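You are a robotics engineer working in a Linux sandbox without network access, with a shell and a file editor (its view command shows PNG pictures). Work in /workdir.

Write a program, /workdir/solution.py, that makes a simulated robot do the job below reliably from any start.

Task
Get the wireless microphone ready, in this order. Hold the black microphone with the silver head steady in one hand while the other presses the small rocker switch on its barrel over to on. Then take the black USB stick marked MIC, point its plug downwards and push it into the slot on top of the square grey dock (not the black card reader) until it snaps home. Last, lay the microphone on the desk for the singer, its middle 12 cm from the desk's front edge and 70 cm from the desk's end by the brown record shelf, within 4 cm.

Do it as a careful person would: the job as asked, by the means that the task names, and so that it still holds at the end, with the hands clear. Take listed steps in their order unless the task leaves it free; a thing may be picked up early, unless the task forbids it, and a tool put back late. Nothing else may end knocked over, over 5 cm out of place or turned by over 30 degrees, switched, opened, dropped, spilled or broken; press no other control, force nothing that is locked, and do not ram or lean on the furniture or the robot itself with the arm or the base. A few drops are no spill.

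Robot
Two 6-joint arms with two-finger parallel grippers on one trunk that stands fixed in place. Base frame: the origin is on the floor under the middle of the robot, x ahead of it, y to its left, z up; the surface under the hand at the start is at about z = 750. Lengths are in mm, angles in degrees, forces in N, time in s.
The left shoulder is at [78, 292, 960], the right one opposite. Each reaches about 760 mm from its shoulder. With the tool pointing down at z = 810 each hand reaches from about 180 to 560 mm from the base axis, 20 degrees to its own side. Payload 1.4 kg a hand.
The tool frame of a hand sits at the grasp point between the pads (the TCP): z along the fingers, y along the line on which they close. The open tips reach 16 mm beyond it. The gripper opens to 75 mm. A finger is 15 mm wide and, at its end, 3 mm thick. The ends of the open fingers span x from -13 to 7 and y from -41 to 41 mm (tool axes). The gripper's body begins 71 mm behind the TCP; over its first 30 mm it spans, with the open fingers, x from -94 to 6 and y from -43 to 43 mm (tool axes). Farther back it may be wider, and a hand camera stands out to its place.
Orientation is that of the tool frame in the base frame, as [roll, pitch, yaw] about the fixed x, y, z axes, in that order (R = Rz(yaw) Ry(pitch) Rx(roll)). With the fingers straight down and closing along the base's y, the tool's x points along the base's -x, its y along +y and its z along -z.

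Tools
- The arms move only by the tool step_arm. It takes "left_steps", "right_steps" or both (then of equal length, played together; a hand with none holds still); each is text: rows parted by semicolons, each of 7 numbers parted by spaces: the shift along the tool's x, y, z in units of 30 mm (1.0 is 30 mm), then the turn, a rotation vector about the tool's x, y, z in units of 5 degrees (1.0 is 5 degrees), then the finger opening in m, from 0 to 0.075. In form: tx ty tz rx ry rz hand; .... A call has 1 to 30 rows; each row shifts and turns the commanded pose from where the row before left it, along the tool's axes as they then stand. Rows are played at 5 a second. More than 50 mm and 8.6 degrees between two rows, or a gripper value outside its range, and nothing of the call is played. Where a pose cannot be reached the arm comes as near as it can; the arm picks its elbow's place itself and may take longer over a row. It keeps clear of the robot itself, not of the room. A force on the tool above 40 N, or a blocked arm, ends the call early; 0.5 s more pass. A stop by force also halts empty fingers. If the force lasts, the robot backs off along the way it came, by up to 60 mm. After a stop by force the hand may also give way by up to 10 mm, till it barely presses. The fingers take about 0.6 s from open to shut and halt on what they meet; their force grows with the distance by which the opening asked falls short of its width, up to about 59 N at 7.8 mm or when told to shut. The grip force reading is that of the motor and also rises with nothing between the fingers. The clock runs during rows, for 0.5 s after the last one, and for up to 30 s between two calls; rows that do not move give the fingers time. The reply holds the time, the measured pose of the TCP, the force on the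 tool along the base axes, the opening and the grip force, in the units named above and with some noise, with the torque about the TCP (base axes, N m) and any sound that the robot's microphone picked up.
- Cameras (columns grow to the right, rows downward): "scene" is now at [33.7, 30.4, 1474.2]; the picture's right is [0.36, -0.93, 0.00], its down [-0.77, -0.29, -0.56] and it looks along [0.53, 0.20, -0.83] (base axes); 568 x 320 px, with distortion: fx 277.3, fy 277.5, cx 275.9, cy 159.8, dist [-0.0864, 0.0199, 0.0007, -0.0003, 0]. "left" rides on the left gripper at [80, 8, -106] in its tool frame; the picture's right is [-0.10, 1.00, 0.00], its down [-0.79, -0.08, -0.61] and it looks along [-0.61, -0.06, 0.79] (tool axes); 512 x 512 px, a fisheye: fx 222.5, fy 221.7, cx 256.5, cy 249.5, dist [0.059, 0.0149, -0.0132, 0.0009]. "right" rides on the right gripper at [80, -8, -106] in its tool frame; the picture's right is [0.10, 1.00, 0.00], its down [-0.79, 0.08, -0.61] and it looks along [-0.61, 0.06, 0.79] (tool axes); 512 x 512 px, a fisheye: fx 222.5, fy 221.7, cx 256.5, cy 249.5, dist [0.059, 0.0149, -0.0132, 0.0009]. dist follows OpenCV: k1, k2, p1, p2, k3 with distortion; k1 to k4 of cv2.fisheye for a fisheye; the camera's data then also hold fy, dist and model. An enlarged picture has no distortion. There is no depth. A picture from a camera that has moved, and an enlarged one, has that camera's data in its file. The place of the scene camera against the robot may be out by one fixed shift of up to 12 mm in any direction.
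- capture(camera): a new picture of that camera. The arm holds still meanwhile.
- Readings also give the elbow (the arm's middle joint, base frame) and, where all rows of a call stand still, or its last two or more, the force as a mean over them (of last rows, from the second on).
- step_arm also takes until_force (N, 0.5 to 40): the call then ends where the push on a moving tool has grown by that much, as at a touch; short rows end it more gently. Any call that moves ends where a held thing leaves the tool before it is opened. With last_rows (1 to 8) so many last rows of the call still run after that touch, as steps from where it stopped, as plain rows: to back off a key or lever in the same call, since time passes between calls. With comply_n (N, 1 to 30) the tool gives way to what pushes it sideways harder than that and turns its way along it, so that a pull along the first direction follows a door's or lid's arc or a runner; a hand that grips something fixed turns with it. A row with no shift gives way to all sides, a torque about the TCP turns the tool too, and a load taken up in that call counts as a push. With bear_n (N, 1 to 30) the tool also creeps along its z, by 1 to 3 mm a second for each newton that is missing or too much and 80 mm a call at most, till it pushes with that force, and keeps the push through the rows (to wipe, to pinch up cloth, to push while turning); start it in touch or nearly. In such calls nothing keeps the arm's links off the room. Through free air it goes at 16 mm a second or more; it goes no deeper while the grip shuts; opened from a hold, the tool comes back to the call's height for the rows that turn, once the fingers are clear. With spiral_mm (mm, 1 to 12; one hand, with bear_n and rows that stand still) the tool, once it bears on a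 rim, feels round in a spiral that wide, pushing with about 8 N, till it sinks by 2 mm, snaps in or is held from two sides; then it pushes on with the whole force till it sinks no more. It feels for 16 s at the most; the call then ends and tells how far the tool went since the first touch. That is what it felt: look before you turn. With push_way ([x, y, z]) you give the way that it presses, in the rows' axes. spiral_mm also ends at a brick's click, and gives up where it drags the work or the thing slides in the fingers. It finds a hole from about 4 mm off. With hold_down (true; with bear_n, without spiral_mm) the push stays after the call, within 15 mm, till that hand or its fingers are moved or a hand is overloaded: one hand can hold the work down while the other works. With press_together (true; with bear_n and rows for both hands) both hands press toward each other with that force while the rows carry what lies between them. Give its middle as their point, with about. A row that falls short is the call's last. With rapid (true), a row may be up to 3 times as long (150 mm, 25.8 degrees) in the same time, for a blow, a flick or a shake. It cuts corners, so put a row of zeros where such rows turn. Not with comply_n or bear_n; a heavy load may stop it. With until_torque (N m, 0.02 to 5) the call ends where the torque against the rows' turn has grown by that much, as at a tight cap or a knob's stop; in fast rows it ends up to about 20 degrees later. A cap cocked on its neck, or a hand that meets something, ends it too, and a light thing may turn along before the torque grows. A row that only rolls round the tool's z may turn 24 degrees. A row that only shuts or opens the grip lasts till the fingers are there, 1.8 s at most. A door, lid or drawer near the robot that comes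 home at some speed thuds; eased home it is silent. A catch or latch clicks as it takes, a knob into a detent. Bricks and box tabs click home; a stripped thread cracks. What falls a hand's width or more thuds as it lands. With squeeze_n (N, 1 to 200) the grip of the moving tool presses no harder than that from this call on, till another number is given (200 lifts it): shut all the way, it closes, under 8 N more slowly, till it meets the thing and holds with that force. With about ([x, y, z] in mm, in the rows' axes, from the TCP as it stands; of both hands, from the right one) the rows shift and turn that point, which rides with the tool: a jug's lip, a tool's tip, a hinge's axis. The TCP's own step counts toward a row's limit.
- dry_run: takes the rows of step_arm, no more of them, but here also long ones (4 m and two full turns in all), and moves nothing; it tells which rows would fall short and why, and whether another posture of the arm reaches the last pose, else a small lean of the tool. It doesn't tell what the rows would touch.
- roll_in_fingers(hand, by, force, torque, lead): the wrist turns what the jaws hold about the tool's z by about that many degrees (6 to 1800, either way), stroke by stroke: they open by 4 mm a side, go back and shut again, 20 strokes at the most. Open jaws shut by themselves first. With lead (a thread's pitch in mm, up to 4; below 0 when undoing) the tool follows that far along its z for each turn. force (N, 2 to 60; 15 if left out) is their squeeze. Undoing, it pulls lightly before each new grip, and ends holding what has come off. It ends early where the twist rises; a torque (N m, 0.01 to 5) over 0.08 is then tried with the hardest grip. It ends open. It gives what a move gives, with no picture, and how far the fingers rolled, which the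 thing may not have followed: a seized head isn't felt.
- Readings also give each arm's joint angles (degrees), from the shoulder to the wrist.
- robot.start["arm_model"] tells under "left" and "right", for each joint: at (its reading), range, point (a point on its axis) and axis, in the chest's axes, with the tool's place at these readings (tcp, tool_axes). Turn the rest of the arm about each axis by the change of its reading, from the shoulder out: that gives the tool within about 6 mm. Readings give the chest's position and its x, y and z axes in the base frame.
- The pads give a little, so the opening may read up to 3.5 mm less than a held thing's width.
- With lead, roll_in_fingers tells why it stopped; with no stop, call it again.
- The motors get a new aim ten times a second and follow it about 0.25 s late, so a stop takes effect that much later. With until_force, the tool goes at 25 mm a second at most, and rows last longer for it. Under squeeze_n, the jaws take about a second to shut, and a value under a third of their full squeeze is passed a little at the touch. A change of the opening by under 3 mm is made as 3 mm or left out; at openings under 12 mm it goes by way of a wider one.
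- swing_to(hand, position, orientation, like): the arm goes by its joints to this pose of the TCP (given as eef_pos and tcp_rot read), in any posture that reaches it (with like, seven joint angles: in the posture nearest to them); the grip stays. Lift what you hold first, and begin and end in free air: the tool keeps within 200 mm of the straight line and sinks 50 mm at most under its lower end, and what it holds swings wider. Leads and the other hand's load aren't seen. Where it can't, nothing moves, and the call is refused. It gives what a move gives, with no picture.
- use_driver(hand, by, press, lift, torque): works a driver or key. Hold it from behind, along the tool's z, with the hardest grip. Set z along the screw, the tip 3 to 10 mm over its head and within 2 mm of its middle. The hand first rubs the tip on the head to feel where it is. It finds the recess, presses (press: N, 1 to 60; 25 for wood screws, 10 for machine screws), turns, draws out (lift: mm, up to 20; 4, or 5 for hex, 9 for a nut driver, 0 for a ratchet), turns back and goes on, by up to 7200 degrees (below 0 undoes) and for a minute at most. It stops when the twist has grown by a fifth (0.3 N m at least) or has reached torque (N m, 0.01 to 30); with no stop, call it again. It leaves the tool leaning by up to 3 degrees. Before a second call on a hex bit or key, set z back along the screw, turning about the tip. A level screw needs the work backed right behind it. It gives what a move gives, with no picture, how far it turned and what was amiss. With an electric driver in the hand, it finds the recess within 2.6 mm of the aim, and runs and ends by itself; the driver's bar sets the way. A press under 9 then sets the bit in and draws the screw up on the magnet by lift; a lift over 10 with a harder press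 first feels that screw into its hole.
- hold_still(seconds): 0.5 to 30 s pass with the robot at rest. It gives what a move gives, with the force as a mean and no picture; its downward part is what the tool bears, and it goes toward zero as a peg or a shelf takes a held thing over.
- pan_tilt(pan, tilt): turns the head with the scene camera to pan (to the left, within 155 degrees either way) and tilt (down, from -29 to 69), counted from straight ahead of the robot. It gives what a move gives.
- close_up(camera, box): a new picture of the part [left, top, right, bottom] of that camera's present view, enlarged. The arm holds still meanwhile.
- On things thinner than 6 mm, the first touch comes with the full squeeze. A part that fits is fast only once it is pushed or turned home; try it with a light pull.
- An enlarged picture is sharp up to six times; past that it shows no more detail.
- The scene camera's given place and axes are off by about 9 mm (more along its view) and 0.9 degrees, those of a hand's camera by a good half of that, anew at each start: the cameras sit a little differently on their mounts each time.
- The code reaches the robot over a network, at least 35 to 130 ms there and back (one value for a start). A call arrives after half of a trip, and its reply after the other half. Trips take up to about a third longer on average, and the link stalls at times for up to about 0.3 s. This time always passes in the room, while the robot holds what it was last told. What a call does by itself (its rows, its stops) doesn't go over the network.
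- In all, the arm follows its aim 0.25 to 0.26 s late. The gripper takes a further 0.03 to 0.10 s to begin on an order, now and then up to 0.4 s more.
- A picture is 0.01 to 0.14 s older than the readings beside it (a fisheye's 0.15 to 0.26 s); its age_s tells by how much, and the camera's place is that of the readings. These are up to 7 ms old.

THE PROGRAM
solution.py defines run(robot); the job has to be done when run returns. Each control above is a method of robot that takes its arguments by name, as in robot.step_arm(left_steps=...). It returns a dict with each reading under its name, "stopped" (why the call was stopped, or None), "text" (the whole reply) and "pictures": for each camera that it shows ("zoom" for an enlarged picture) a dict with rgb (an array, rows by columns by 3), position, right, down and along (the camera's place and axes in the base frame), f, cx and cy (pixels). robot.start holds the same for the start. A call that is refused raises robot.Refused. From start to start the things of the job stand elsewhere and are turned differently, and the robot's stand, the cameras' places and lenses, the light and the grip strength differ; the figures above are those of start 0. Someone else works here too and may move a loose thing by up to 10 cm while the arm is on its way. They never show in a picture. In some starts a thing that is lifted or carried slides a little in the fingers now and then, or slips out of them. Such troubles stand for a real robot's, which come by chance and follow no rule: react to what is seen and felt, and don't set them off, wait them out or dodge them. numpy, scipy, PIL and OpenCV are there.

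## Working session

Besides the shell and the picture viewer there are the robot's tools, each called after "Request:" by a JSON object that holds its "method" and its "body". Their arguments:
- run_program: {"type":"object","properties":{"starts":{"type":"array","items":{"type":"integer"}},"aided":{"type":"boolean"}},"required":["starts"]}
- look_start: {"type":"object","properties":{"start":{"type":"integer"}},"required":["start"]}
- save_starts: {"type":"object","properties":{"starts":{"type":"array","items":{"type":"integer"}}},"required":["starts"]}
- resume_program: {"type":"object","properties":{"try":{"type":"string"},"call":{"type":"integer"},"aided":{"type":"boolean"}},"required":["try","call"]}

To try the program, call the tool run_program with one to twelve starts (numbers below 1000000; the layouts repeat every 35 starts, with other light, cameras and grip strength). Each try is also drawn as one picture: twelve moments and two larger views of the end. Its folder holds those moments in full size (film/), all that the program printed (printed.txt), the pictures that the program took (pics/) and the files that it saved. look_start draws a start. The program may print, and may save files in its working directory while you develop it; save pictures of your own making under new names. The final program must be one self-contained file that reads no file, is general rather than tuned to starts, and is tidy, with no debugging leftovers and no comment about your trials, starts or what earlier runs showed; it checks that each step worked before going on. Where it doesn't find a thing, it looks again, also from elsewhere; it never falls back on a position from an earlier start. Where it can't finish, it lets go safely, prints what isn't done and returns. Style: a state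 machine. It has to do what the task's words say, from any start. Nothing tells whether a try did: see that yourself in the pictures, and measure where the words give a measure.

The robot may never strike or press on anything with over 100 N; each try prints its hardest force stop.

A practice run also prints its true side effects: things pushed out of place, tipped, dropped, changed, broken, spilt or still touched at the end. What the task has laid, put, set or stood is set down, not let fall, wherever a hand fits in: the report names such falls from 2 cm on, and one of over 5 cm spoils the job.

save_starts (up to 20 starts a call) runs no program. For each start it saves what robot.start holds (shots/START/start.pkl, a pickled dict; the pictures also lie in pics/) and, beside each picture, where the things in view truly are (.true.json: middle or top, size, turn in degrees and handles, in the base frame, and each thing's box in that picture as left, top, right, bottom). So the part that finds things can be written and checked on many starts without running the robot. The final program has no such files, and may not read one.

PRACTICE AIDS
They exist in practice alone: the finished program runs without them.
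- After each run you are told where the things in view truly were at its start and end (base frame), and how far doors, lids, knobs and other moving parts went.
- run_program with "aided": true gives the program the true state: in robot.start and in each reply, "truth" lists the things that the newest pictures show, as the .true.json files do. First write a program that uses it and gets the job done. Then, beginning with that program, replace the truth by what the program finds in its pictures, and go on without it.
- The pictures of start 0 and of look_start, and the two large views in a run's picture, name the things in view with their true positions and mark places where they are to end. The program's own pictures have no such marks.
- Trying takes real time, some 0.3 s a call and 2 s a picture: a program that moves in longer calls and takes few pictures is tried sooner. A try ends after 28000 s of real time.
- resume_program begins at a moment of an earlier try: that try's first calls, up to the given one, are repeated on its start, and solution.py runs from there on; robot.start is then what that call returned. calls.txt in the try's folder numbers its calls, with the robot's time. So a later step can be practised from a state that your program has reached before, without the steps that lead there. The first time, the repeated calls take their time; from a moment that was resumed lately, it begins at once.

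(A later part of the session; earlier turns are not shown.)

```bash
cd /workdir && cat src/p1* src/p2* src/p3*
```

```text
from contextlib import suppress

import cv2
import numpy as np
from scipy.spatial.distance import cdist
from scipy.spatial.transform import Rotation

DESK = 750.0
AHEAD, LEFT, UP = np.eye(3)


# ---------------------------------------------------------------- geometry

def unit(v):
    return v / np.linalg.norm(v, axis=-1, keepdims=True)


def heading(degrees):
    return np.array([np.cos(np.radians(degrees)), np.sin(np.radians(degrees)), 0.0])


def bearing(v):
    return np.degrees(np.arctan2(v[1], v[0]))


def turn(vector):
    return Rotation.from_rotvec(vector, degrees=True).as_matrix()


class Pose:
    """A rigid transform: place p (mm) and axes R (columns)."""

    def __init__(self, p=(0, 0, 0), R=np.eye(3)):
        self.p, self.R = np.array(p, float), np.array(R, float)

    def __matmul__(self, other):
        if isinstance(other, Pose):
            return Pose(self.p + self.R @ other.p, self.R @ other.R)
        return np.asarray(other, float) @ self.R.T + self.p

    def inv(self):
        return Pose(-self.R.T @ self.p, self.R.T)

    def moved(self, shift, by=None):
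        """Shifted, and turned about its own origin (base axes; mm, degrees)."""
        return Pose(self.p + shift, self.R if by is None else turn(by) @ self.R)

    def way_to(self, other):
        """The shift and turn that lead to the other pose."""
        return other.p - self.p, Rotation.from_matrix(other.R @ self.R.T).as_rotvec(degrees=True)

    def gap_to(self, other):
        return tuple(np.linalg.norm(part) for part in self.way_to(other))

    def line_to(self, other, mm=30.0, degrees=6.0):
        """Even steps that end at the other pose."""
        shift, by = self.way_to(other)
        count = int(max(np.linalg.norm(shift) / mm, np.linalg.norm(by) / degrees)) + 1
        return [self.moved(shift * k / count, by * k / count) for k in range(1, count + 1)]


def flat(place, yaw):
    return Pose(place, turn(yaw * UP))


def leaning(way, side, lean, point, place):
    """A tool that points along way, leant toward side (its camera's side), with one of its points at a place."""
    c, s = np.cos(np.radians(lean)), np.sin(np.radians(lean))
    x, z = side * c + way * s, way * c - side * s
    R = np.column_stack([x, np.cross(z, x), z])
    return Pose(place - R @ point, R)


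# ---------------------------------------------------------------- the arms' build

SHOULDERS = {"left": np.array([60.0, 300.0, 960.0]), "right": np.array([60.0, -300.0, 960.0])}
JOINT_LOW, JOINT_HIGH = np.array([-148, -88, 12, -88, -88, -118]), np.array([173, 118, 175, 88, 88, 118])
UPPER_ARM, FOREARM, FOREARM_BEND, WRIST_LINK = 264.0, np.hypot(245, 60), np.arctan2(60, 245), 74.1
STIFFNESS = np.array([80, 80, 80, 10, 10, 10]) * 1000 * np.radians(1) ** 2  # N mm for each square degree
FRICTION = np.array([0.12, 0.75, 0.25, 0.2, 0.2, 0.3])  # degrees that a joint trails before it moves
WRIST = np.array([-44.0, 0.0, -166.3])
LENS = np.array([80.0, 0.0, -106.0])
TIP, FINGER_END, HEEL = np.array([[5.8, 0.0, 16.0], [1.3, 0.0, 16.0], [-5.5, 0.0, 16.0]])


def joints_for(side, tool):
    """Joint angles for a tool pose, or None out of reach."""
    x, z, wrist = tool.R[:, 0], tool.R[:, 2], tool @ WRIST - SHOULDERS[side]
    out = heading(bearing(wrist))
    across = np.array([-out[1], out[0], 0.0])
    pitch = np.arctan2(z[2], z @ out)
    far, high = wrist @ out - 20 - WRIST_LINK * np.cos(pitch), wrist[2] - WRIST_LINK * np.sin(pitch)
    span = np.hypot(far, high)
    if not 60 < span < UPPER_ARM + FOREARM:
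        return None
    upper = np.arctan2(high, far) + np.arccos((UPPER_ARM ** 2 + span ** 2 - FOREARM ** 2) / (2 * UPPER_ARM * span))
    elbow = np.arccos((span ** 2 - UPPER_ARM ** 2 - FOREARM ** 2) / (2 * UPPER_ARM * FOREARM)) + FOREARM_BEND
    bend = (upper - elbow - pitch + np.pi) % (2 * np.pi) - np.pi
    roll = np.arctan2(x @ across, tool.R[:, 1] @ across)
    return np.degrees([np.arctan2(out[1], out[0]), np.pi / 2 - upper, elbow, bend, np.arcsin(z @ across), roll])


def tool_at(side, joints):
    """The tool pose for joint angles."""
    swing, lift, elbow, bend, yaw, roll = joints
    pose = flat(SHOULDERS[side], swing) @ Pose(20 * AHEAD, turn(lift * LEFT))
    pose = pose @ Pose(UPPER_ARM * UP, turn(elbow * LEFT)) @ Pose((-60, 0, 245), turn(bend * LEFT))
    return pose @ Pose(WRIST_LINK * UP, turn(-yaw * AHEAD) @ turn(roll * UP)) @ Pose(-WRIST)


def levers(side, joints, point):
    """How far a point of the tool goes for a degree of each joint."""
    place = tool_at(side, joints) @ point
    return np.array([(tool_at(side, joints + nudge) @ point - place) / 0.01 for nudge in 0.01 * np.eye(6)])


def slack(side, *tools):
    """How many degrees the nearest joint stays from its end in these poses, with 3 mm of spare reach as one degree."""
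    least = 90.0
    for tool in tools:
        joints = joints_for(side, tool)
        if joints is None:
            return -90.0
        spare = (UPPER_ARM + FOREARM) * (1 - np.cos((np.radians(joints[2]) - FOREARM_BEND) / 2))
        least = min(least, (joints - JOINT_LOW).min(), (JOINT_HIGH - joints).min(), spare / 3)
    return least


class Balls:
    """A body as a set of spheres, for clearances."""

    def __init__(self, centres=np.zeros((0, 3)), radii=np.zeros(0)):
        self.centres, self.radii = centres, radii

    @staticmethod
    def along(*chains):
        """From chains (first ball, last ball, count), each ball as x, y, z, radius."""
        rows = np.vstack([np.linspace(first, last, count) for first, last, count in chains])
        return Balls(rows[:, :3], rows[:, 3])

    def at(self, pose):
        return Balls(pose @ self.centres, self.radii)

    def __add__(self, other):
        return Balls(np.vstack([self.centres, other.centres]), np.append(self.radii, other.radii))

    def gap(self, other):
        return (cdist(self.centres, other.centres) - self.radii[:, None] - other.radii).min(initial=999.0)

    def height(self):
        return (self.centres[:, 2] - self.radii).min() - DESK


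CHEST = Balls.along(*[((x, -350, 845, 50), (x, 350, 845, 50), 24) for x in (70, 130)],
                    *[((60, y, 900, 75), (60, y, 980, 75), 3) for y in (-300, 300)])  # the plate and the arms' feet on it


def hand_body(opening):
    """The gripper with its camera and wrist, without the last 25 mm of the fingers."""
    chains = [((-44, 0, -105, 42), (-44, 0, -150, 34), 3), ((-44, 0, -180, 52), (-44, 0, -200, 52), 2),
              ((-10, 0, -115, 7), (70, 0, -115, 7), 8), ((88, -8, -116, 18), (88, 8, -116, 18), 2)]
    for sign in (-1, 1):
        near, far = sign * (opening / 2 + 4), sign * (opening / 2 + 13)
        chains += [((-4, near, -10, 5), (-7, far, -66, 14), 6), ((-26, near, -10, 5), (-68, far, -64, 13), 7),
                   ((-7, far, -70, 14), (-82, far, -70, 14), 6), ((-7, sign * 31, -80, 14), (-82, sign * 31, -80, 14), 6)]
    return Balls.along(*chains)


# ---------------------------------------------------------------- fitting shapes to pictures

# How a part stands out from its surround, as (layer of the view, sense).
DARK, LIGHT, EITHER, BLACK, BY_BLACK = (0, 1), (0, -1), (0, 0), (1, 1), (1, 0)


class View:
    """A picture with its camera, whose given place is corrected by a pose."""

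    def __init__(self, picture, correction=Pose()):
        self.rgb = picture["rgb"]
        self.eye = correction @ picture["position"]
        self.axes = np.array([picture["right"], picture["down"], picture["along"]], float) @ correction.R.T
        self.focal = np.array([picture["f"], picture.get("fy", picture["f"])])
        self.centre = np.array([picture["cx"], picture["cy"]])
        self.model, self.dist = picture.get("model"), picture.get("dist")
        self.grey = self.rgb.astype(np.float32).mean(axis=2)
        self.level = cv2.GaussianBlur(np.sqrt(self.grey + 4), (0, 0), 0.8)
        self.layers = self.level, self.unshadowed()

    def unshadowed(self):
        """A layer in which only black things are dark: shadows keep the desk's warm hue."""
        hue = cv2.GaussianBlur(np.log((self.rgb[..., 0] + np.float32(3)) / (self.rgb[..., 2] + np.float32(3))), (0, 0), 1.5)
        dim, lit = np.percentile(self.level, [30, 85])
        unclipped = self.rgb.max(axis=2) <= max(245, np.percentile(self.rgb.max(axis=2), 20))
        desk = np.median(hue[unclipped & (self.level >= np.percentile(self.level[unclipped], 85))])
        span = np.clip(desk - np.percentile(hue[self.level <= dim], 15), 0.06, 0.3)
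        warm = 0.5 + 3 * (hue - desk + min(span / 2, span - 0.085)) / max(span, 0.12)
        warm = cv2.erode(warm, cv2.getStructuringElement(cv2.MORPH_ELLIPSE, (5, 5)))
        return 1.5 * cv2.GaussianBlur(np.clip(np.maximum(warm, 3 * self.level / lit - 1.9), 0, 1), (0, 0), 0.6)

    def boost(self, point):
        """Makes the faint steps on a dark thing at that place count."""
        self.layers = [8 * np.log(cv2.GaussianBlur(self.grey, (0, 0), 0.1 * self.pixels_per_mm(point)) + 4)]

    def project(self, points):
        q = (np.asarray(points, float) - self.eye) @ self.axes.T
        r = np.maximum(np.hypot(q[..., 0], q[..., 1]), 1e-9)
        if self.model == "fisheye":
            t = np.arctan2(r, q[..., 2])
            bent = t * np.polyval([*self.dist[::-1], 1], t * t)
        else:
            bent = r / np.maximum(q[..., 2], 1e-3)
            if self.model:
                bent = bent * np.polyval([self.dist[1], self.dist[0], 1], bent * bent)
        return q[..., :2] * (bent / r)[..., None] * self.focal + self.centre

    def ray(self, uv):
        """The line of sight through a pixel of an enlarged picture."""
        return unit(np.append((uv - self.centre) / self.focal, 1.0) @ self.axes)

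    def at_height(self, point, height):
        """Where the line of sight through a point meets that height."""
        return self.eye + (point - self.eye) * (height - self.eye[2]) / (point[2] - self.eye[2])

    def sample(self, image, uv):
        uv = np.asarray(uv, np.float32)
        flat = uv.reshape(-1, uv.shape[-2], 2)
        out = cv2.remap(image, flat[..., 0], flat[..., 1], cv2.INTER_LINEAR, borderMode=cv2.BORDER_REPLICATE)
        return out.reshape(uv.shape[:-1] + image.shape[2:])

    def shows(self, uv, margin=2):
        size = np.array(self.grey.shape[::-1])
        return np.all((uv >= margin) & (uv <= size - 1 - margin), axis=-1)

    def pixels_per_mm(self, point):
        return self.focal[0] / max((point - self.eye) @ self.axes[2], 30.0)


def rounded_box(low, high, radius=0.0):
    """Points whose hull is a box with rounded edges."""
    low, high = np.array(low, float), np.array(high, float)
    a, b = np.meshgrid(np.radians(np.linspace(0, 90, 5)), np.radians(np.linspace(0, 90, 5)))
    octant = np.stack([np.cos(a) * np.cos(b), np.sin(a) * np.cos(b), np.sin(b)], -1).reshape(-1, 3)
    signs = np.array([[x, y, z] for x in (-1, 1) for y in (-1, 1) for z in (-1, 1)])
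    reach = (high - low) / 2 - radius + radius * octant
    return np.unique(((low + high) / 2 + signs[:, None] * reach).reshape(-1, 3), axis=0)


def inside(uv, polygon, margin=0.0):
    """Which pixels lie in a convex polygon that has been widened by the margin."""
    side = unit(np.roll(polygon, -1, 0) - polygon)
    gap = uv[:, None] - polygon
    return np.all(gap[..., 0] * side[:, 1] - gap[..., 1] * side[:, 0] < margin, axis=1)


def hull(view, points):
    uv = view.project(points)
    order = cv2.convexHull(uv.astype(np.float32), returnPoints=False)[:, 0]
    return order, uv[order]


def trace(points, uv, spacing):
    """Even samples along a closed line, with their outward normals in the picture."""
    points, uv = np.vstack([points, points[:1]]), np.vstack([uv, uv[:1]])
    step = np.diff(uv, axis=0)
    length = np.hypot(*step.T) + 1e-9
    run = np.concatenate([[0], np.cumsum(length)])
    at = np.arange(spacing / 2, run[-1], max(spacing, run[-1] / 1500))
    k = np.searchsorted(run, at) - 1
    part = ((at - run[k]) / length[k])[:, None]
    sense = np.sign(np.sum(uv[:-1, 0] * uv[1:, 1] - uv[1:, 0] * uv[:-1, 1]))
    normal = sense * step[k, ::-1] * [1, -1] / length[k, None]
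    return points[k] * (1 - part) + points[k + 1] * part, normal


class Shape:
    """Convex solids and printed marks, each with its tone. A solid hides the outlines of those after it and of those with
    its own tone; one without a tone hides all."""

    def __init__(self, solids, marks=()):
        self.solids, self.marks = solids, marks

    def edges(self, view, pose, spacing, covers=()):
        hulls = [hull(view, pose @ points) for points, _ in self.solids]
        found = []
        for i, ((points, tone), (order, uv)) in enumerate(zip(self.solids, hulls)):
            if tone is None:
                continue
            X, normal = trace(points[order], uv, spacing)
            at = view.project(pose @ X)
            free = np.ones(len(X), bool)
            for j, (_, other) in enumerate(hulls):
                if j < i or j > i and self.solids[j][1] in (None, tone):
                    free &= ~inside(at, other, 1.0)
            found.append((X[free], normal[free], np.tile(tone, (free.sum(), 1))))
        for line, outward, tone in self.marks:
            X, normal = trace(line, view.project(pose @ line), spacing)
            free = np.sum(unit(pose.inv() @ view.eye - X) * outward(X), axis=1) > 0.15
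            found.append((X[free], normal[free], np.tile(tone, (free.sum(), 1))))
        X, normal, tone = (np.concatenate(column) for column in zip(*found))
        at = view.project(pose @ X)
        free = np.ones(len(X), bool)
        for cover in covers:
            free &= ~inside(at, hull(view, cover)[1], 4.0)
        return X[free], normal[free], tone[free]


def rises(view, uv, normal, tone, steps, span):
    """How much the picture changes in the expected sense over a span of steps along the samples' normals."""
    across, layer, sense = uv[:, None] + steps[:, None] * normal[:, None], tone[:, :1], tone[:, 1:]
    profile = np.choose(layer, [view.sample(image, across) for image in view.layers])
    change = profile[:, span:] - profile[:, :-span]
    return np.where(sense, change * sense, np.abs(change))


def nearest_edges(view, uv, normal, tone, reach):
    """For each sample: how far along its normal the best edge lies, and how strong that is."""
    s = np.arange(-reach - 1.5, reach + 1.6, 0.5)
    slope = rises(view, uv, normal, tone, s, 4) / 2
    s, left, mid, right = s[3:-3], slope[:, :-2], slope[:, 1:-1], slope[:, 2:]
    merit = np.sqrt(np.maximum(mid, 0)) * np.exp(-0.5 * (s / reach) ** 2) * ((mid >= left) & (mid > right))
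    rows, k = np.arange(len(uv)), merit.argmax(axis=1)
    left, mid, right = left[rows, k], mid[rows, k], right[rows, k]
    fine = 0.25 * (left - right) / np.minimum(left - 2 * mid + right, -1e-6)
    return s[k] + np.clip(fine, -0.5, 0.5), np.where(merit[rows, k] > 0, mid, 0)


def refine(view, shape, pose, guess, spread, covers=(), reaches=(2, 1.4, 1, 0.7, 0.5)):
< truncated lines 328-348 >
...change / 0.6)))


def search(view, shape, guesses, radius, covers=(), keep=3, grain=1.2):
    """Slides each guess over the picture by up to radius (mm); gives the poses whose edges agree best."""
    density = view.pixels_per_mm(np.mean([guess.p for guess in guesses], axis=0))
    scale = min(1.0, 1 / (grain * density))
    r = int(radius * density * scale) + 1
    fields = []
    for image in view.layers:
        small = cv2.GaussianBlur(cv2.resize(image, None, fx=scale, fy=scale, interpolation=cv2.INTER_AREA), (0, 0), 1)
        slopes = np.gradient(small)
        fields.append([np.pad(slope / (np.hypot(*slopes) + 0.25), 2 * r) for slope in slopes])
    found = []
    for guess in guesses:
        X, normal, tone = shape.edges(view, guess, 2.5 / scale, covers)
        corners = np.rint((view.project(guess @ X) + 0.5) * scale - 0.5).astype(int) + r
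        total = np.zeros((2 * r + 1, 2 * r + 1), np.float32)
        for (u, v), (nu, nv), (layer, sense) in zip(corners, normal.astype(np.float32), tone.tolist()):
            down, right = fields[layer]
            if 0 <= u < right.shape[1] - 2 * r and 0 <= v < right.shape[0] - 2 * r:
                window = np.s_[v:v + 2 * r + 1, u:u + 2 * r + 1]
                agree = nu * right[window] + nv * down[window]
                total += agree * sense if sense else np.abs(agree)
        v, u = np.unravel_index(total.argmax(), total.shape)
        sight = view.ray(view.project(guess.p) + (np.array([u, v]) - r) / scale)
        place = view.eye + sight * np.linalg.norm(guess.p - view.eye)
        found.append((total.max() / max(len(X), 1), Pose(place, guess.R)))
    return [pose for _, pose in sorted(found, key=lambda item: -item[0])[:keep]]


def locate(view, shape, guess, spread, radius, covers=(), tries=14):
    """The pose near the guess that fits the picture best, and the share of its edges that were found. Each band of
    distances from the camera gets its own try."""
    dice = np.random.default_rng(0)
    best, score = guess, -1.0
    for share in (1.0, 0.4, 0.15):
        centre, reach = best, radius * share
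        for band in np.linspace(-reach, reach, tries * max(2, int(reach / 6))).reshape(-1, tries):
            turns = dice.uniform(-1.7, 1.7, (tries, 3)) * spread[3:] * share @ guess.R.T
            guesses = [centre.moved(depth * unit(centre.p - view.eye), by) for depth, by in zip(band, turns)]
            start, = search(view, shape, guesses, reach + 2, covers, keep=1, grain=max(0.7, reach / 40))
            pose, fit = refine(view, shape, start, guess, spread, covers)
            if fit > score:
                best, score = pose, fit
    return best, score


def recognise(view, shape, guesses, spread, radius):
    """The same from many guesses at a thing on the desk, whose height is known."""
    starts = search(view, shape, guesses, radius)
    fits = [locate(view, shape, Pose(view.at_height(start.p, guesses[0].p[2]), start.R), spread, radius / 3, tries=6)
            for start in starts]
    return max(fits, key=lambda fit: fit[1])


# ---------------------------------------------------------------- the things

def lathe(*profile):
    """Points of a round body about the x axis, from (x, radius) pairs."""
    return np.array([(x, *r * heading(a)[:2]) for x, r in profile for a in range(0, 360, 10)])


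def printed(corners, height, tone):
    return np.array([(x, y, height) for x, y in corners]), lambda points: UP, tone


def oblong(left, right, low, high):
    return [(left, low), (right, low), (right, high), (left, high)]


def arc(x, half_x, half_y, first, last):
    return [(x + half_x * heading(a)[0], half_y * heading(a)[1]) for a in np.linspace(first, last, 17)]


# The microphone: x runs to its head, z to its switch.
MIC = Shape([(lathe((-97.5, 12.5), (-96.8, 14), (-95, 14.6), (5, 16.6)), BLACK), (lathe((4, 16.6), (44, 20.7)), BLACK),
             (lathe((44, 22.4), (48.5, 25.6), (81, 25.6), (98, 16), (101.5, 8)), None)],
            [(lathe((44, 21)), lambda points: unit(points * [0, 1, 1]), BY_BLACK)] * 2)
MIC_BODY = Balls.along(((-84, 0, 0, 16), (40, 0, 0, 21), 10), ((62, 0, 0, 26), (74, 0, 0, 26), 2))
SWITCH = np.array([-21.5, 0.0, 19.0])
PRESS_POINT = np.array([-15.0, -1.0, 22.0])
MIC_WEIGHT, MIC_BALANCE = 2.1, 15 * AHEAD


def rocker(angle):
    """The switch as it stands out of the barrel, with its I and O."""

    def on_top(corners):
        return Pose((-21.5, 0, 15.8), turn(angle * LEFT)) @ [(x, y, 5.2) for x, y in corners]

    foot = [(x, y, 16.2) for x, y in oblong(-29.3, -13.7, -4.1, 4.1)]
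    marks = (oblong(2.4, 5.4, -0.28, 0.28), LIGHT), (arc(-4, 1.5, 1.5, 0, 339), LIGHT), (arc(-4, 0.8, 0.8, 0, 339), DARK)
    return Shape([(np.vstack([on_top(oblong(-7.7, 7.7, -3.8, 3.8)), foot]), EITHER)],
                 [(on_top(line), lambda points: UP, tone) for line, tone in marks] * 2)


SWITCH_OFF, SWITCH_ON = rocker(-10), rocker(10)

# The stick: x runs to its plug, z out of its label.
LETTER_M = [(5.5, 4.6), (3.7, 4.6), (3.7, -3.1), (1.7, 4.6), (0.2, 4.6), (-1.9, -3.1), (-1.9, 4.6), (-3.6, 4.6),
            (-3.6, -4.6), (-0.9, -4.6), (0.9, 2.1), (2.8, -4.6), (5.5, -4.6)]
LETTER_C = arc(-13, -4.75, 4.85, 32, 328) + arc(-13, -2.6, 3.05, 328, 32)
STICK_CASE, STICK_PLUG = rounded_box([-27, -9.5, -4.5], [15, 9.5, 4.5], 1.5), rounded_box([14, -6, -2.25], [27, 6, 2.25])
STICK = Shape([(STICK_CASE, DARK), (STICK_PLUG, EITHER)],
              [printed(letter, 4.6, LIGHT) for letter in (LETTER_M, oblong(-7.25, -5.35, -4.6, 4.6), LETTER_C)])
STICK_CLOSE = Shape([(STICK_CASE, EITHER), (STICK_PLUG, EITHER)], STICK.marks)
STICK_BODY = Balls.along(((-20, 0, 0, 10), (20, 0, 0, 10), 5))

# The dock: its origin is the slot, y runs to its back, away from the words "label to back".
SLOT = [printed(oblong(-6.4, 6.4, -2.6, 2.6), 0, DARK)]
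WORDS = [printed(oblong(left, right, -23.1, -19.5), 0, LIGHT) for left, right in ((-19.4, -5.3), (-2.7, 2.8), (5.3, 19.2))]
DOCK = Shape([(rounded_box([-35, -35, -27.5], [35, 35, 0], 5.7), EITHER)], SLOT * 4 + WORDS * 2)
SEAMS = [(flat((0, 0, 0), yaw) @ [(35, y, z) for y, z in oblong(-29, 29, -19.8, -18.4)], lambda points, yaw=yaw: heading(yaw), DARK)
         for yaw in (0, 90, 180, 270)]
DOCK_CLOSE = Shape(DOCK.solids, SLOT * 4 + WORDS + SEAMS)
DOCK_BODY = Balls.along(*[((-23, y, -13, 14), (23, y, -13, 14), 4) for y in (-23, -8, 8, 23)])


def mic_lying(place, yaw, roll=0.0):
    return flat((place[0], place[1], DESK + 21.5), yaw) @ Pose(R=turn(-4 * LEFT) @ turn(roll * AHEAD))


def stick_lying(place, yaw, roll=0):
    return flat((place[0], place[1], DESK + (9.5 if roll % 180 else 4.5)), yaw) @ Pose(R=turn(roll * AHEAD))


def roll_of(pose):
    return np.degrees(np.arctan2(pose.R[2, 1], pose.R[2, 2]))


def patch(view, pose, left, right, low, high, height):
    """The colours on an oblong of a thing."""
    x, y = np.meshgrid(np.linspace(left, right, 24), np.linspace(low, high, 8))
    points = np.stack([x, y, np.full_like(x, height)], axis=-1)
    return view.sample(view.rgb, view.project(pose @ points)).reshape(-1, 3).astype(float)


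def find_switch(view, mic, state, covers, span):
    """The microphone, slid and rolled (by up to span) to where its switch is seen; and how well that fits."""
    guesses = [mic @ Pose(R=turn(roll * AHEAD)) for roll in range(-span, span + 1, 8)]
    guesses = [guess for guess in guesses if guess.R[:, 2] @ unit(view.eye - guess @ SWITCH) > 0.25
               and view.shows(view.project(guess @ SWITCH), 50)]
    fits = [refine(view, state, start, guess, (4, 1, 1, 4, 0.3, 0.3), covers, reaches=(0.7, 0.5, 0.3))
            for guess in guesses for start in search(view, state, [guess], 4, covers, grain=0.2)]
    return max(fits, key=lambda fit: fit[1], default=(mic, 0.0))


def find_mic(view, place):
    """Only a black barrel with a lighter head counts."""
    guesses = [mic_lying(view.at_height(place, DESK + 21.5), yaw) for yaw in range(0, 360, 8)]
    mic, score = recognise(view, MIC, guesses, (20, 20, 20, 0.1, 1.5, 4), 70)
    mic = Pose(view.at_height(mic.p, DESK + 21.5), mic.R)
    barrel, head = (np.percentile(patch(view, mic, *span, -8, 8, 0), share) for span, share in (((-90, 30), 80), ((58, 88), 50)))
    return mic, score if barrel < min(0.8 * head, 0.45 * np.percentile(view.grey, 70)) else 0.0


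def magnification(view, mic):
    """How much larger than life the desk looks, as the camera's given height is not exact; by the microphone's length."""
    seen = lying = mic_lying(mic.p, bearing(mic.R[:, 0]))
    for _ in range(3):
        seen, _ = refine(view, MIC, seen, Pose(seen.p, lying.R), (60, 60, 60, 0.1, 0.3, 4))
    return np.clip((view.eye - lying.p)[2] / (view.eye - seen.p)[2], 0.97, 1.04)


def find_stick(view, place):
    """Only a black stick counts. It shows the right label, or that faces away and its outline fits all the better."""
    best, score = None, 0.0
    for roll in (0, 180, 90, -90):
        guesses = [stick_lying(place, yaw, roll) for yaw in range(0, 360, 10)]
        stick, fit = recognise(view, STICK, guesses, (20, 20, 15, 1, 1, 5), 18) if abs(roll) != 90 else \
            recognise(view, STICK, guesses, (20, 15, 20, 1, 5, 1), 18)
        fit -= 0.12 if roll else 0
        top = patch(view, flat(stick.p, bearing(stick.R[:, 0])), -24, 12, -3, 3, guesses[0].p[2] - DESK).max(axis=1)
        lettered = np.ptp(np.percentile(top, [15, 85])) > 0.2 * np.median(view.grey)
        if np.percentile(top, 15) < 0.42 * np.median(view.grey) and lettered == (roll == 0) and fit > score:
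            best, score = stick_lying(view.at_height(stick.p, guesses[0].p[2]), bearing(stick.R[:, 0]), roll), fit
        if score > 0.75:
            break
    return best, score


def find_dock(view, place):
    """Only a box with words beside its slot counts, and not a black one."""
    tilts = [np.zeros(3)] + [18 * heading(way) for way in range(0, 360, 60)]
    guesses = [flat(view.at_height(place, DESK + 18) + 11 * UP, yaw).moved(0, by) for yaw in range(0, 360, 10) for by in tilts]
    starts = search(view, DOCK, guesses, 45, keep=3, grain=1.0)
    fits = [locate(view, DOCK, Pose(view.at_height(start.p, DESK + 32), start.R), (1.5, 1.5, 8, 10, 10, 4), 3, tries=20)
            for start in starts]
    dock, score = max(fits, key=lambda fit: fit[1])
    black = np.median(patch(view, dock, -20, 20, 6, 26, 0)) < 0.25 * np.percentile(view.grey, 70)
    height = DESK + 27.5 * dock.R[2, 2] + 33 * np.abs(dock.R[2, :2]).sum()
    return Pose(view.at_height(dock.p, height), dock.R), 0.0 if black else score


# ---------------------------------------------------------------- the desk, from the head's camera

def disc(mm, cell):
    return cv2.getStructuringElement(cv2.MORPH_ELLIPSE, (int(mm / cell) | 1,) * 2)


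class Desk:
    """The desk's top as seen from above: its corner by the shelf, and what is dark on it."""

    CELL = 3.0

    def __init__(self, view, corner=None):
        x, y = np.meshgrid(np.arange(100, 1300, self.CELL), np.arange(-700, 800, self.CELL), indexing="ij")
        self.grid = np.stack([x, y, np.full_like(x, DESK)], axis=-1)
        uv = view.project(self.grid)
        shown = view.shows(uv)
        self.corner = corner or self.find_corner(np.log(view.sample(view.grey, uv) + 25), shown)
        light = view.sample(view.rgb, uv).max(axis=2).astype(np.float32)
        bare = cv2.blur(cv2.morphologyEx(light, cv2.MORPH_CLOSE, np.ones((41, 41))), (9, 9))
        self.on_top = shown & (self.margin(self.grid) > 4)
        self.darkness = np.clip(1 - light / np.maximum(bare, 1), 0, 1) * self.on_top
        self.black = (light < 0.33 * np.percentile(light[self.on_top], 70)) & self.on_top

    def find_corner(self, level, shown):
        """The corner's frame: x runs along the front edge away from the shelf's end, y into the desk."""
        slope = np.stack(np.gradient(cv2.GaussianBlur(level, (0, 0), 1.2)), axis=-1)
        strong = shown & (np.hypot(slope[..., 0], slope[..., 1]) > 0.02)
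        places, slope = self.grid[strong][:, :2], slope[strong]

        def brightest_step(angles, chosen):
            lines = []
            for angle in angles:
                normal = heading(angle)[:2]
                rise = slope[chosen] @ normal
                rise = np.clip(rise, 0, 0.2) * (rise > 0.95 * np.hypot(*slope[chosen].T))
                votes = np.convolve(np.bincount((places[chosen] @ normal + 2000).astype(int), rise, 4000), np.hanning(11), "same")
                lines.append((votes.max(), angle, votes.argmax() - 1999.5))
            return max(lines)[1:]

        inward, front = brightest_step(np.arange(-80, 10, 0.5), np.hypot(*places.T) < 1000)
        depth = places @ heading(inward)[:2] - front
        along, end = brightest_step(np.arange(-3, 3.1, 0.5) + inward - 90, (depth > 10) & (depth < 350))
        corner = np.linalg.solve([heading(inward)[:2], heading(along)[:2]], [front, end])
        return flat((*corner, DESK), inward - 90)

    def margin(self, points):
        """How far points lie inside the front edge and the end."""
        return (self.corner.inv() @ points)[..., :2].min(axis=-1)

    def spots(self, length, width, count, last, grey=False):
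        """The places within reach that look most like a black or grey oblong of that size. The pose in which it was
        last seen, if there is one, and the places near that come first."""
        near = np.s_[40:250, 60:410]
        grid, darkness = self.grid[near], self.darkness[near]
        likeness = np.exp(-((darkness - 0.6) / 0.2) ** 2) if grey else np.minimum(darkness, 0.6)
        u, v = np.mgrid[-40:41, -40:41] * self.CELL
        merit = np.zeros_like(likeness)
        for c, s, _ in map(heading, range(0, 180, 12)):
            beyond = np.maximum(np.abs(u * c + v * s) - length / 2, np.abs(v * c - u * s) - width / 2)
            body, ring = beyond < 0, (beyond > 4) & (beyond < 10 + width / 3)
            merit = np.maximum(merit, cv2.filter2D(likeness, -1, np.float32(body / body.sum() - ring / ring.sum())))
        merit *= self.on_top[near]
        if last:
            yield last.p
            merit *= np.exp(-np.linalg.norm(grid - last.p, axis=-1) / 400)
        for _ in range(count):
            place = grid.reshape(-1, 3)[merit.argmax()]
            yield place
            merit[np.linalg.norm(grid - place, axis=-1) < length * 0.6] = 0

    def clutter(self, known):
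        """Black things other than the known ones, as balls; wide ones count as taller."""
        found = Balls()
        for width, radius, stride in ((24, 13, 4), (130, 38, 10)):
            core = cv2.erode(cv2.morphologyEx(self.black.astype(np.uint8), cv2.MORPH_OPEN, disc(width, self.CELL)),
                             disc(1.5 * radius, self.CELL))
            centres = self.grid[::stride, ::stride][core[::stride, ::stride] > 0] + radius * UP
            centres = centres[(cdist(centres, known.centres) - known.radii).min(axis=1) > 16]
            found += Balls(centres, np.full(len(centres), radius))
        return found
```

```bash
cd /workdir && cat src/p4* 
```

```text
# ---------------------------------------------------------------- moving and looking

class Setback(Exception):
    """A step did not work out."""


class Thing:
    """Something of the job. Its place is where it lies, or where it lay before a hand took it."""

    def __init__(self, name, shape, body=None, place=None):
        self.name, self.shape, self.body, self.place = name, shape, body, place
        self.holder = None

    @property
    def landmarks(self):
        """The points that a picture of it should take in: those of its fitted parts that no fingers hide."""
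        points = np.vstack([points for points, tone in self.shape.solids if tone])
        return np.maximum(points, -45) if self.holder else points

    @property
    def pose(self):
        return self.holder.pose @ self.holder.hold if self.holder else self.place

    def balls(self):
        return self.body.at(self.pose) if self.pose else Balls()

    def outline(self, doubt):
        """The shape to fit. Once its place is nearly known, edges count whatever is behind them."""
        if self.shape is DOCK and doubt < 30:
            return DOCK_CLOSE
        return STICK_CLOSE if self.shape is STICK and doubt < 8 else self.shape


class Link:
    """The robot, with its newest readings."""

    def __init__(self, robot):
        self.robot, self.readings, self.sounds = robot, robot.start, ""

    def call(self, control, **arguments):
        try:
            reply = getattr(self.robot, control)(**arguments)
        except self.robot.Refused as refusal:
            raise Setback(f"{control} was refused: {refusal}") from refusal
        if "left_eef_pos" in reply:
            self.readings = reply
        self.sounds += " ".join(line for line in reply["text"].splitlines() if line.startswith("heard"))
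        return reply

    def play(self, moves, **options):
        """Leads each of these arms through its aims, all at the same time."""
        rows = {arm: arm.rows(aims) for arm, aims in moves.items()}
        count = max(map(len, rows.values()))
        rows = {arm.side + "_steps": own + arm.rows([arm.aim] * (count - len(own))) for arm, own in rows.items()}
        for first in range(0, count, 30):
            reply = self.call("step_arm", **{key: ";".join(own[first:first + 30]) for key, own in rows.items()}, **options)
            if reply["stopped"] or "as far as the arm can" in reply["text"]:
                for arm in moves:
                    arm.aim = arm.reading
                raise Setback(f"a move fell short: {reply['stopped'] or 'out of reach'}")

    def enlarge(self, camera, whole, points, margin):
        """An enlarged picture of points, with a margin (mm); whole is that camera's full view."""
        uv = whole.project((points[:, None] + margin * np.vstack([np.eye(3), -np.eye(3)])).reshape(-1, 3))
        size = np.array(whole.grey.shape[::-1])
        half = np.clip(np.ptp(uv, axis=0) / 2, size / 12, size / 4)
        middle = np.clip((uv.min(axis=0) + uv.max(axis=0)) / 2, half, size - half)
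        while whole.model == "fisheye" and np.hypot(*(np.abs(middle - whole.centre) + half)) > 0.48 * size[0]:
            middle += 0.05 * (whole.centre - middle)  # the lens's rim cannot be enlarged
        box = [int(edge) for edge in (*(middle - half), *(middle + half))]
        return self.call("close_up", camera=camera, box=box)["pictures"]["zoom"]


FINGER_POINT = np.array([(x, y, z) for z, ends, thickness in ((16, (5.8, -5.5), 2.6), (-9.9, (6.2, -27.3), 6.8))
                         for x in ends for y in (0.1, thickness)])
FINGER_ROOT = np.vstack([FINGER_POINT[4:] + 0.7 * UP, [(x, y, -68) for x in (8, -88) for y in (0, 30)]])
FINGER = np.vstack([FINGER_POINT, FINGER_ROOT])


def pair(corners, opening):
    """A part of a finger, on both fingers."""
    return [(corners + [0, opening / 2, 0]) * [1, sign, 1] for sign in (-1, 1)]


class Arm:
    """One arm. Its readings are off by a shift and a turn, which each sight of a known thing measures anew."""

    def __init__(self, link, side):
        self.link, self.side = link, side
        self.view = View(link.readings["pictures"][side], self.reading.inv())
        self.shift, self.turn = np.zeros(3), np.zeros(3)
        self.lens_shift = None
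        self.aim, self.asked_opening = self.reading, 75.0
        self.way, self.lead = np.zeros(6), np.zeros(6)
        self.thing = self.hold = self.grip = None

    @property
    def reading(self):
        angles = Rotation.from_euler("xyz", self.link.readings[self.side + "_tcp_rot"], degrees=True)
        return Pose(self.link.readings[self.side + "_eef_pos"], angles.as_matrix())

    @property
    def pose(self):
        return self.reading.moved(self.shift, self.turn)

    @property
    def opening(self):
        return self.link.readings[self.side + "_opening"]

    def joints(self, pose=None):
        """The joint angles as they read now, or as they will read in a pose."""
        joints = joints_for(self.side, self.reading if pose is None else pose.moved(-self.shift, -self.turn))
        if joints is None:
            raise Setback(f"the {self.side} arm cannot reach that far")
        return joints

    def pose_at(self, joints):
        return tool_at(self.side, joints).moved(self.shift, self.turn)

    def balls(self):
        return hand_body(self.opening).at(self.pose)

    def take(self, thing):
        """The pads have centred the thing and squared it to them. The grip stays as taken, the hold as last seen."""
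        hold = self.pose.inv() @ thing.pose
        axis, kept = (hold.R[:, 0], AHEAD + UP) if thing.shape is MIC else (hold.R[:, np.abs(hold.R[1]).argmax()], LEFT)
        self.hold = self.grip = hold.moved(-hold.p * LEFT, np.degrees(np.cross(axis, unit(axis * kept))))
        self.thing, thing.holder = thing, self

    def release(self, opening):
        if self.thing and self.thing.holder is self:
            self.thing.holder = None
        self.thing = None
        self.fingers(opening)

    def forget_bearings(self):
        self.shift, self.turn = np.zeros(3), np.zeros(3)

    def rows(self, aims):
        """The rows that lead through these aims."""
        rows = []
        for goal in aims:
            for aim in self.aim.line_to(goal, 48, 8.3):
                shift, by = self.aim.way_to(aim)
                numbers = (*(shift @ self.aim.R / 30), *(by @ self.aim.R / 5), self.asked_opening / 1000)
                rows.append(" ".join(f"{number:.5f}" for number in numbers))
                self.aim = aim
        return rows

    def send(self, aims, **options):
        self.link.play({self: aims}, **options)

    def push(self, point, force):
        """By how much the soft joints' aims must lead to press with a force at a point of the tool."""
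        return levers(self.side, self.joints(), point) @ force / STIFFNESS

    def burden(self, joints):
        """The same to carry the microphone."""
        loaded = self.thing and self.thing.shape is MIC
        return levers(self.side, joints, self.hold @ MIC_BALANCE) @ UP * MIC_WEIGHT / STIFFNESS if loaded else np.zeros(6)

    def follow(self, route, pushes=None):
        """Goes through joint angles, one set a row. Each joint's aim leads by its friction, by what it has lacked and by
        its share of the load and of a push."""
        aims, last = [], self.joints()
        for joints, push in zip(route, pushes or [0] * len(route)):
            moving = np.abs(joints - last) > FRICTION / 4
            self.way, last = np.where(moving, np.sign(joints - last), self.way), np.where(moving, joints, last)
            aim = joints + FRICTION * self.way + self.lead + self.burden(joints) + push
            aims.append(tool_at(self.side, np.clip(aim, JOINT_LOW - 8 * np.eye(6)[2], JOINT_HIGH)))
        self.send(aims + aims[-1:] * (1 if pushes else 2))

    def learn(self, joints):
        """Adds to the lead of the joints that have stopped short of these angles."""
        miss = joints - self.joints()
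        most = np.array([0.2, 0.8, 0.8, 2.4, 2.4, 1.2])
        self.lead = np.clip(self.lead + 0.7 * np.clip(miss, -2, 2) * (miss * self.way > 0), -most, most)

    def move(self, goal, step=15.0, within=4.0, tries=4):
        """In a straight line, with corrections till the fingertips are that near their place."""
        for attempt in range(tries):
            if attempt:
                self.learn(self.joints(goal))
            self.follow([self.joints(pose) for pose in self.pose.line_to(goal, step)])
            miss = np.linalg.norm(self.pose @ TIP - goal @ TIP)
            if miss < within:
                break
        if miss > 35:
            raise Setback(f"the {self.side} hand does not get where it is sent")

    def relax(self):
        """Puts each joint's aim in the middle of its friction."""
        self.way[:] = 0
        self.follow([self.joints()])

    def nudge(self, point, shift):
        """Moves a point of the tool a little with the light joints. The aim is only shifted, as turns come in coarse
        steps; the shoulder's share of that is lost in its friction."""
        joints, light = self.joints(), [0, 2, 3]
        change, arms = np.zeros(6), levers(self.side, joints, point)[light]
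        change[light] = np.linalg.solve(arms @ arms.T + 0.3 * np.eye(3), arms @ shift)  # damped: elbow and wrist can line up
        change /= max(1, np.abs(change).max() / 2)
        way = np.where(np.abs(change) > FRICTION / 8, np.sign(change), self.way)
        change += 0.8 * FRICTION * (way - self.way)
        change[1], self.way = -change[2] - change[3], way
        self.send([self.aim.moved(change @ levers(self.side, joints, WRIST))] * 2)

    def trim(self, point, place, within, tries=8):
        """Brings a point of the tool the last millimetres to its place."""
        for _ in range(tries):
            miss = place - self.pose @ point
            if np.linalg.norm(miss * [1, 1, 0.4]) < within:
                break
            self.nudge(point, 0.8 * miss)

    def touch_down(self, goal):
        """Comes to a pose at the desk by way of a light touch, which tells the true height."""
        lowest = min(-12, DESK - 7 - (goal @ TIP)[2])
        self.follow([self.joints(goal.moved(height * UP)) for height in np.arange(12, lowest, -3)])
        self.relax()
        height = (self.pose @ [TIP, HEEL])[:, 2].min() - DESK
        if height > 22:
            raise Setback(f"the {self.side} hand has met something above the desk")
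        say("touch", round(height, 1))
        self.shift[2] -= height
        if np.linalg.norm(self.pose @ TIP - goal @ TIP) < 10:
            self.trim(TIP, goal @ TIP, 1.2, tries=4)
        if np.linalg.norm(self.pose @ TIP - goal @ TIP) > 4:
            self.move(goal, step=3, within=2.5)

    def travel(self, goal, obstacles):
        """By the joints, in an arch as high as the obstacles ask. An empty hand wants the more room the farther it is
        from the ends of its way; a held thing stays low."""
        first, last = self.joints(), self.joints(goal)
        self.lead = np.zeros(6)
        body = hand_body(self.opening) + Balls(TIP[None], np.array([8.0]))
        if self.thing:
            body += self.thing.body.at(self.hold)

        def room(pose):
            return min(body.at(pose).gap(obstacles), body.at(pose).height())

        def spare(pose):
            wanted = [tight - 3 + (0 if self.thing else np.linalg.norm(pose.p - end) / 6) for end, tight in ends]
            return room(pose) - min(40, *wanted)

        routes, ends = [], [(pose.p, room(pose)) for pose in (self.pose, goal)]
        count = 4 + int(max(np.abs(last - first).max() / 6, self.pose.gap_to(goal)[0] / (16 if self.thing else 30)))
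        for arch in (0, 3, 6, 10, 15, 22):
            route = [first + (last - first) * s - np.eye(6)[1] * arch * min(1, 4 * s, 4 - 4 * s)
                     for s in np.linspace(0, 1, count + 1)[1:]]
            routes.append((min(spare(self.pose_at(joints)) for joints in route), -arch, route))
            if routes[-1][0] >= 0:
                break
        lacking, _, route = max(routes)
        say("travel", self.side, _, round(lacking), [round(tight) for _, tight in ends])
        if lacking < -45:
            raise Setback(f"the {self.side} hand has no free way")
        self.follow(route)
        if self.pose.gap_to(goal)[0] > 6:
            self.move(goal)

    def fingers(self, opening, **options):
        self.asked_opening = opening
        self.send([self.aim] * 5, **options)

    def look(self, points, margin):
        """An enlarged picture of the points, from the hand as it is believed to stand."""
        picture = self.link.enlarge(self.side, self.view, self.pose.inv() @ points, margin)
        return View(picture, self.pose @ Pose(np.zeros(3) if self.lens_shift is None else self.lens_shift) @ self.reading.inv())

    def covers(self):
        """What the fingers and the thing in them hide."""
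        held = [self.thing.pose @ points for points, _ in self.thing.shape.solids] if self.thing else []
        return [self.pose @ points for points in pair(FINGER, self.opening)] + held

    def fingertips(self):
        """The fingers' points, as a thing to look at."""
        parts = (FINGER_POINT, DARK), (FINGER_ROOT, None)
        shape = Shape([(points, tone) for part, tone in parts for points in pair(part, self.opening)])
        return Thing(self.side + " fingers", shape, place=self.pose)

    def camera_error(self):
        """How well the open fingers are seen, and how far the camera then sits from its given place."""
        seen, score = self.behold(self.fingertips(), 12, 0.4)
        return score, TIP - self.pose.inv() @ (seen @ TIP)

    def adopt(self, seen, believed):
        """Puts the difference between a thing as seen and as believed down to the arm's readings."""
        self.shift, self.turn = self.reading.way_to(believed @ seen.inv() @ self.pose)

    def behold(self, thing, doubt, twist, covers=(), faint=False):
        """Where a thing is seen that is within doubt (mm) and about twist (degrees) of where it is believed to be; and
        how well it fits."""
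        self.link.call("hold_still", seconds=0.5)
        shape, holder = thing.outline(doubt), thing.holder
        if holder and holder is not self:
            fingers = [(holder.hold.inv() @ points, None) for points in pair(FINGER, holder.opening)]
            shape = Shape(shape.solids + fingers, shape.marks)
        view = self.look(thing.pose @ thing.landmarks, 12 + doubt)
        if faint:
            view.boost(thing.pose.p)
        axes = np.array([0.05 if thing.shape is MIC else 1, 1, 1])
        seen, score = locate(view, shape, thing.pose, (*[doubt / 3] * 3, *(twist * axes)), doubt, covers)
        if score < 0.65 and doubt < 30:
            wider = 2 * twist + (0 if thing.holder else 2)
            farther, fit = locate(view, shape, thing.pose, (*[doubt / 3 + 4] * 3, *(wider * axes)), doubt + 12, covers)
            seen, score = (farther, fit) if fit > max(score + 0.15, 0.6) else (seen, score)
        return seen, score

    def observe(self, thing, doubt, twist, covers=()):
        seen, score = self.behold(thing, doubt, twist, covers)
        if score < (0.66 if doubt > 30 else 0.35):
            raise Setback(f"the {self.side} hand does not see the {thing.name} where it should be")
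        return seen

    def sight(self, thing, doubt, twist):
        """Takes the arm's bearings from a thing."""
        self.adopt(self.observe(thing, doubt, twist, self.covers()), thing.pose)

    def guide(self, other, doubt):
        """Gives the other arm its bearings against the stick in this hand: each camera looks at the other hand's part.
        A look tells places across its line of sight best, and turns about it. False if neither look has found anything."""
        aside = (self.pose.inv() @ (other.pose @ LENS))[1]
        hiding = [(self.hold.inv() @ finger, None) for finger in pair(FINGER, self.opening) if np.sign(finger[0, 1]) * aside > 40]
        stick = Thing("stick", Shape(STICK_CLOSE.solids + hiding), place=self.thing.pose)
        known = np.zeros((2, 3, 3))
        for viewer, least in ((other, 0.84), (self, 0.7)):
            if viewer is other:
                seen, fit = other.behold(stick, doubt, 2 + doubt / 15, other.covers(), faint=True)
            else:
                fingers, fit = self.behold(other.fingertips(), doubt, 2 + doubt / 10, self.covers())
                seen = other.pose @ fingers.inv() @ stick.pose
            if fit > least and (not known.any() or stick.pose.gap_to(seen)[0] < doubt + 3):
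                line = unit(stick.pose.p - viewer.pose @ LENS)
                told = np.array([np.eye(3) - 0.9 * np.outer(line, line), np.outer(line, line) + 0.15 * np.eye(3)])
                known += told
                change = np.linalg.solve(known, told @ np.array(stick.pose.way_to(seen))[..., None])[..., 0]
                other.adopt(stick.pose.moved(*change), stick.pose)
                doubt = min(doubt, 16)
        say("guide", other.shift, other.turn)
        return known.any()

    def gauge_hold(self, doubt):
        """Finds how the thing sits in the fingers, between which it can slide and pivot."""
        twist = 0.4 + 0.7 * doubt * np.abs(self.hold.R[1])
        self.hold = self.pose.inv() @ self.observe(self.thing, doubt, twist, self.covers()[:2])
```

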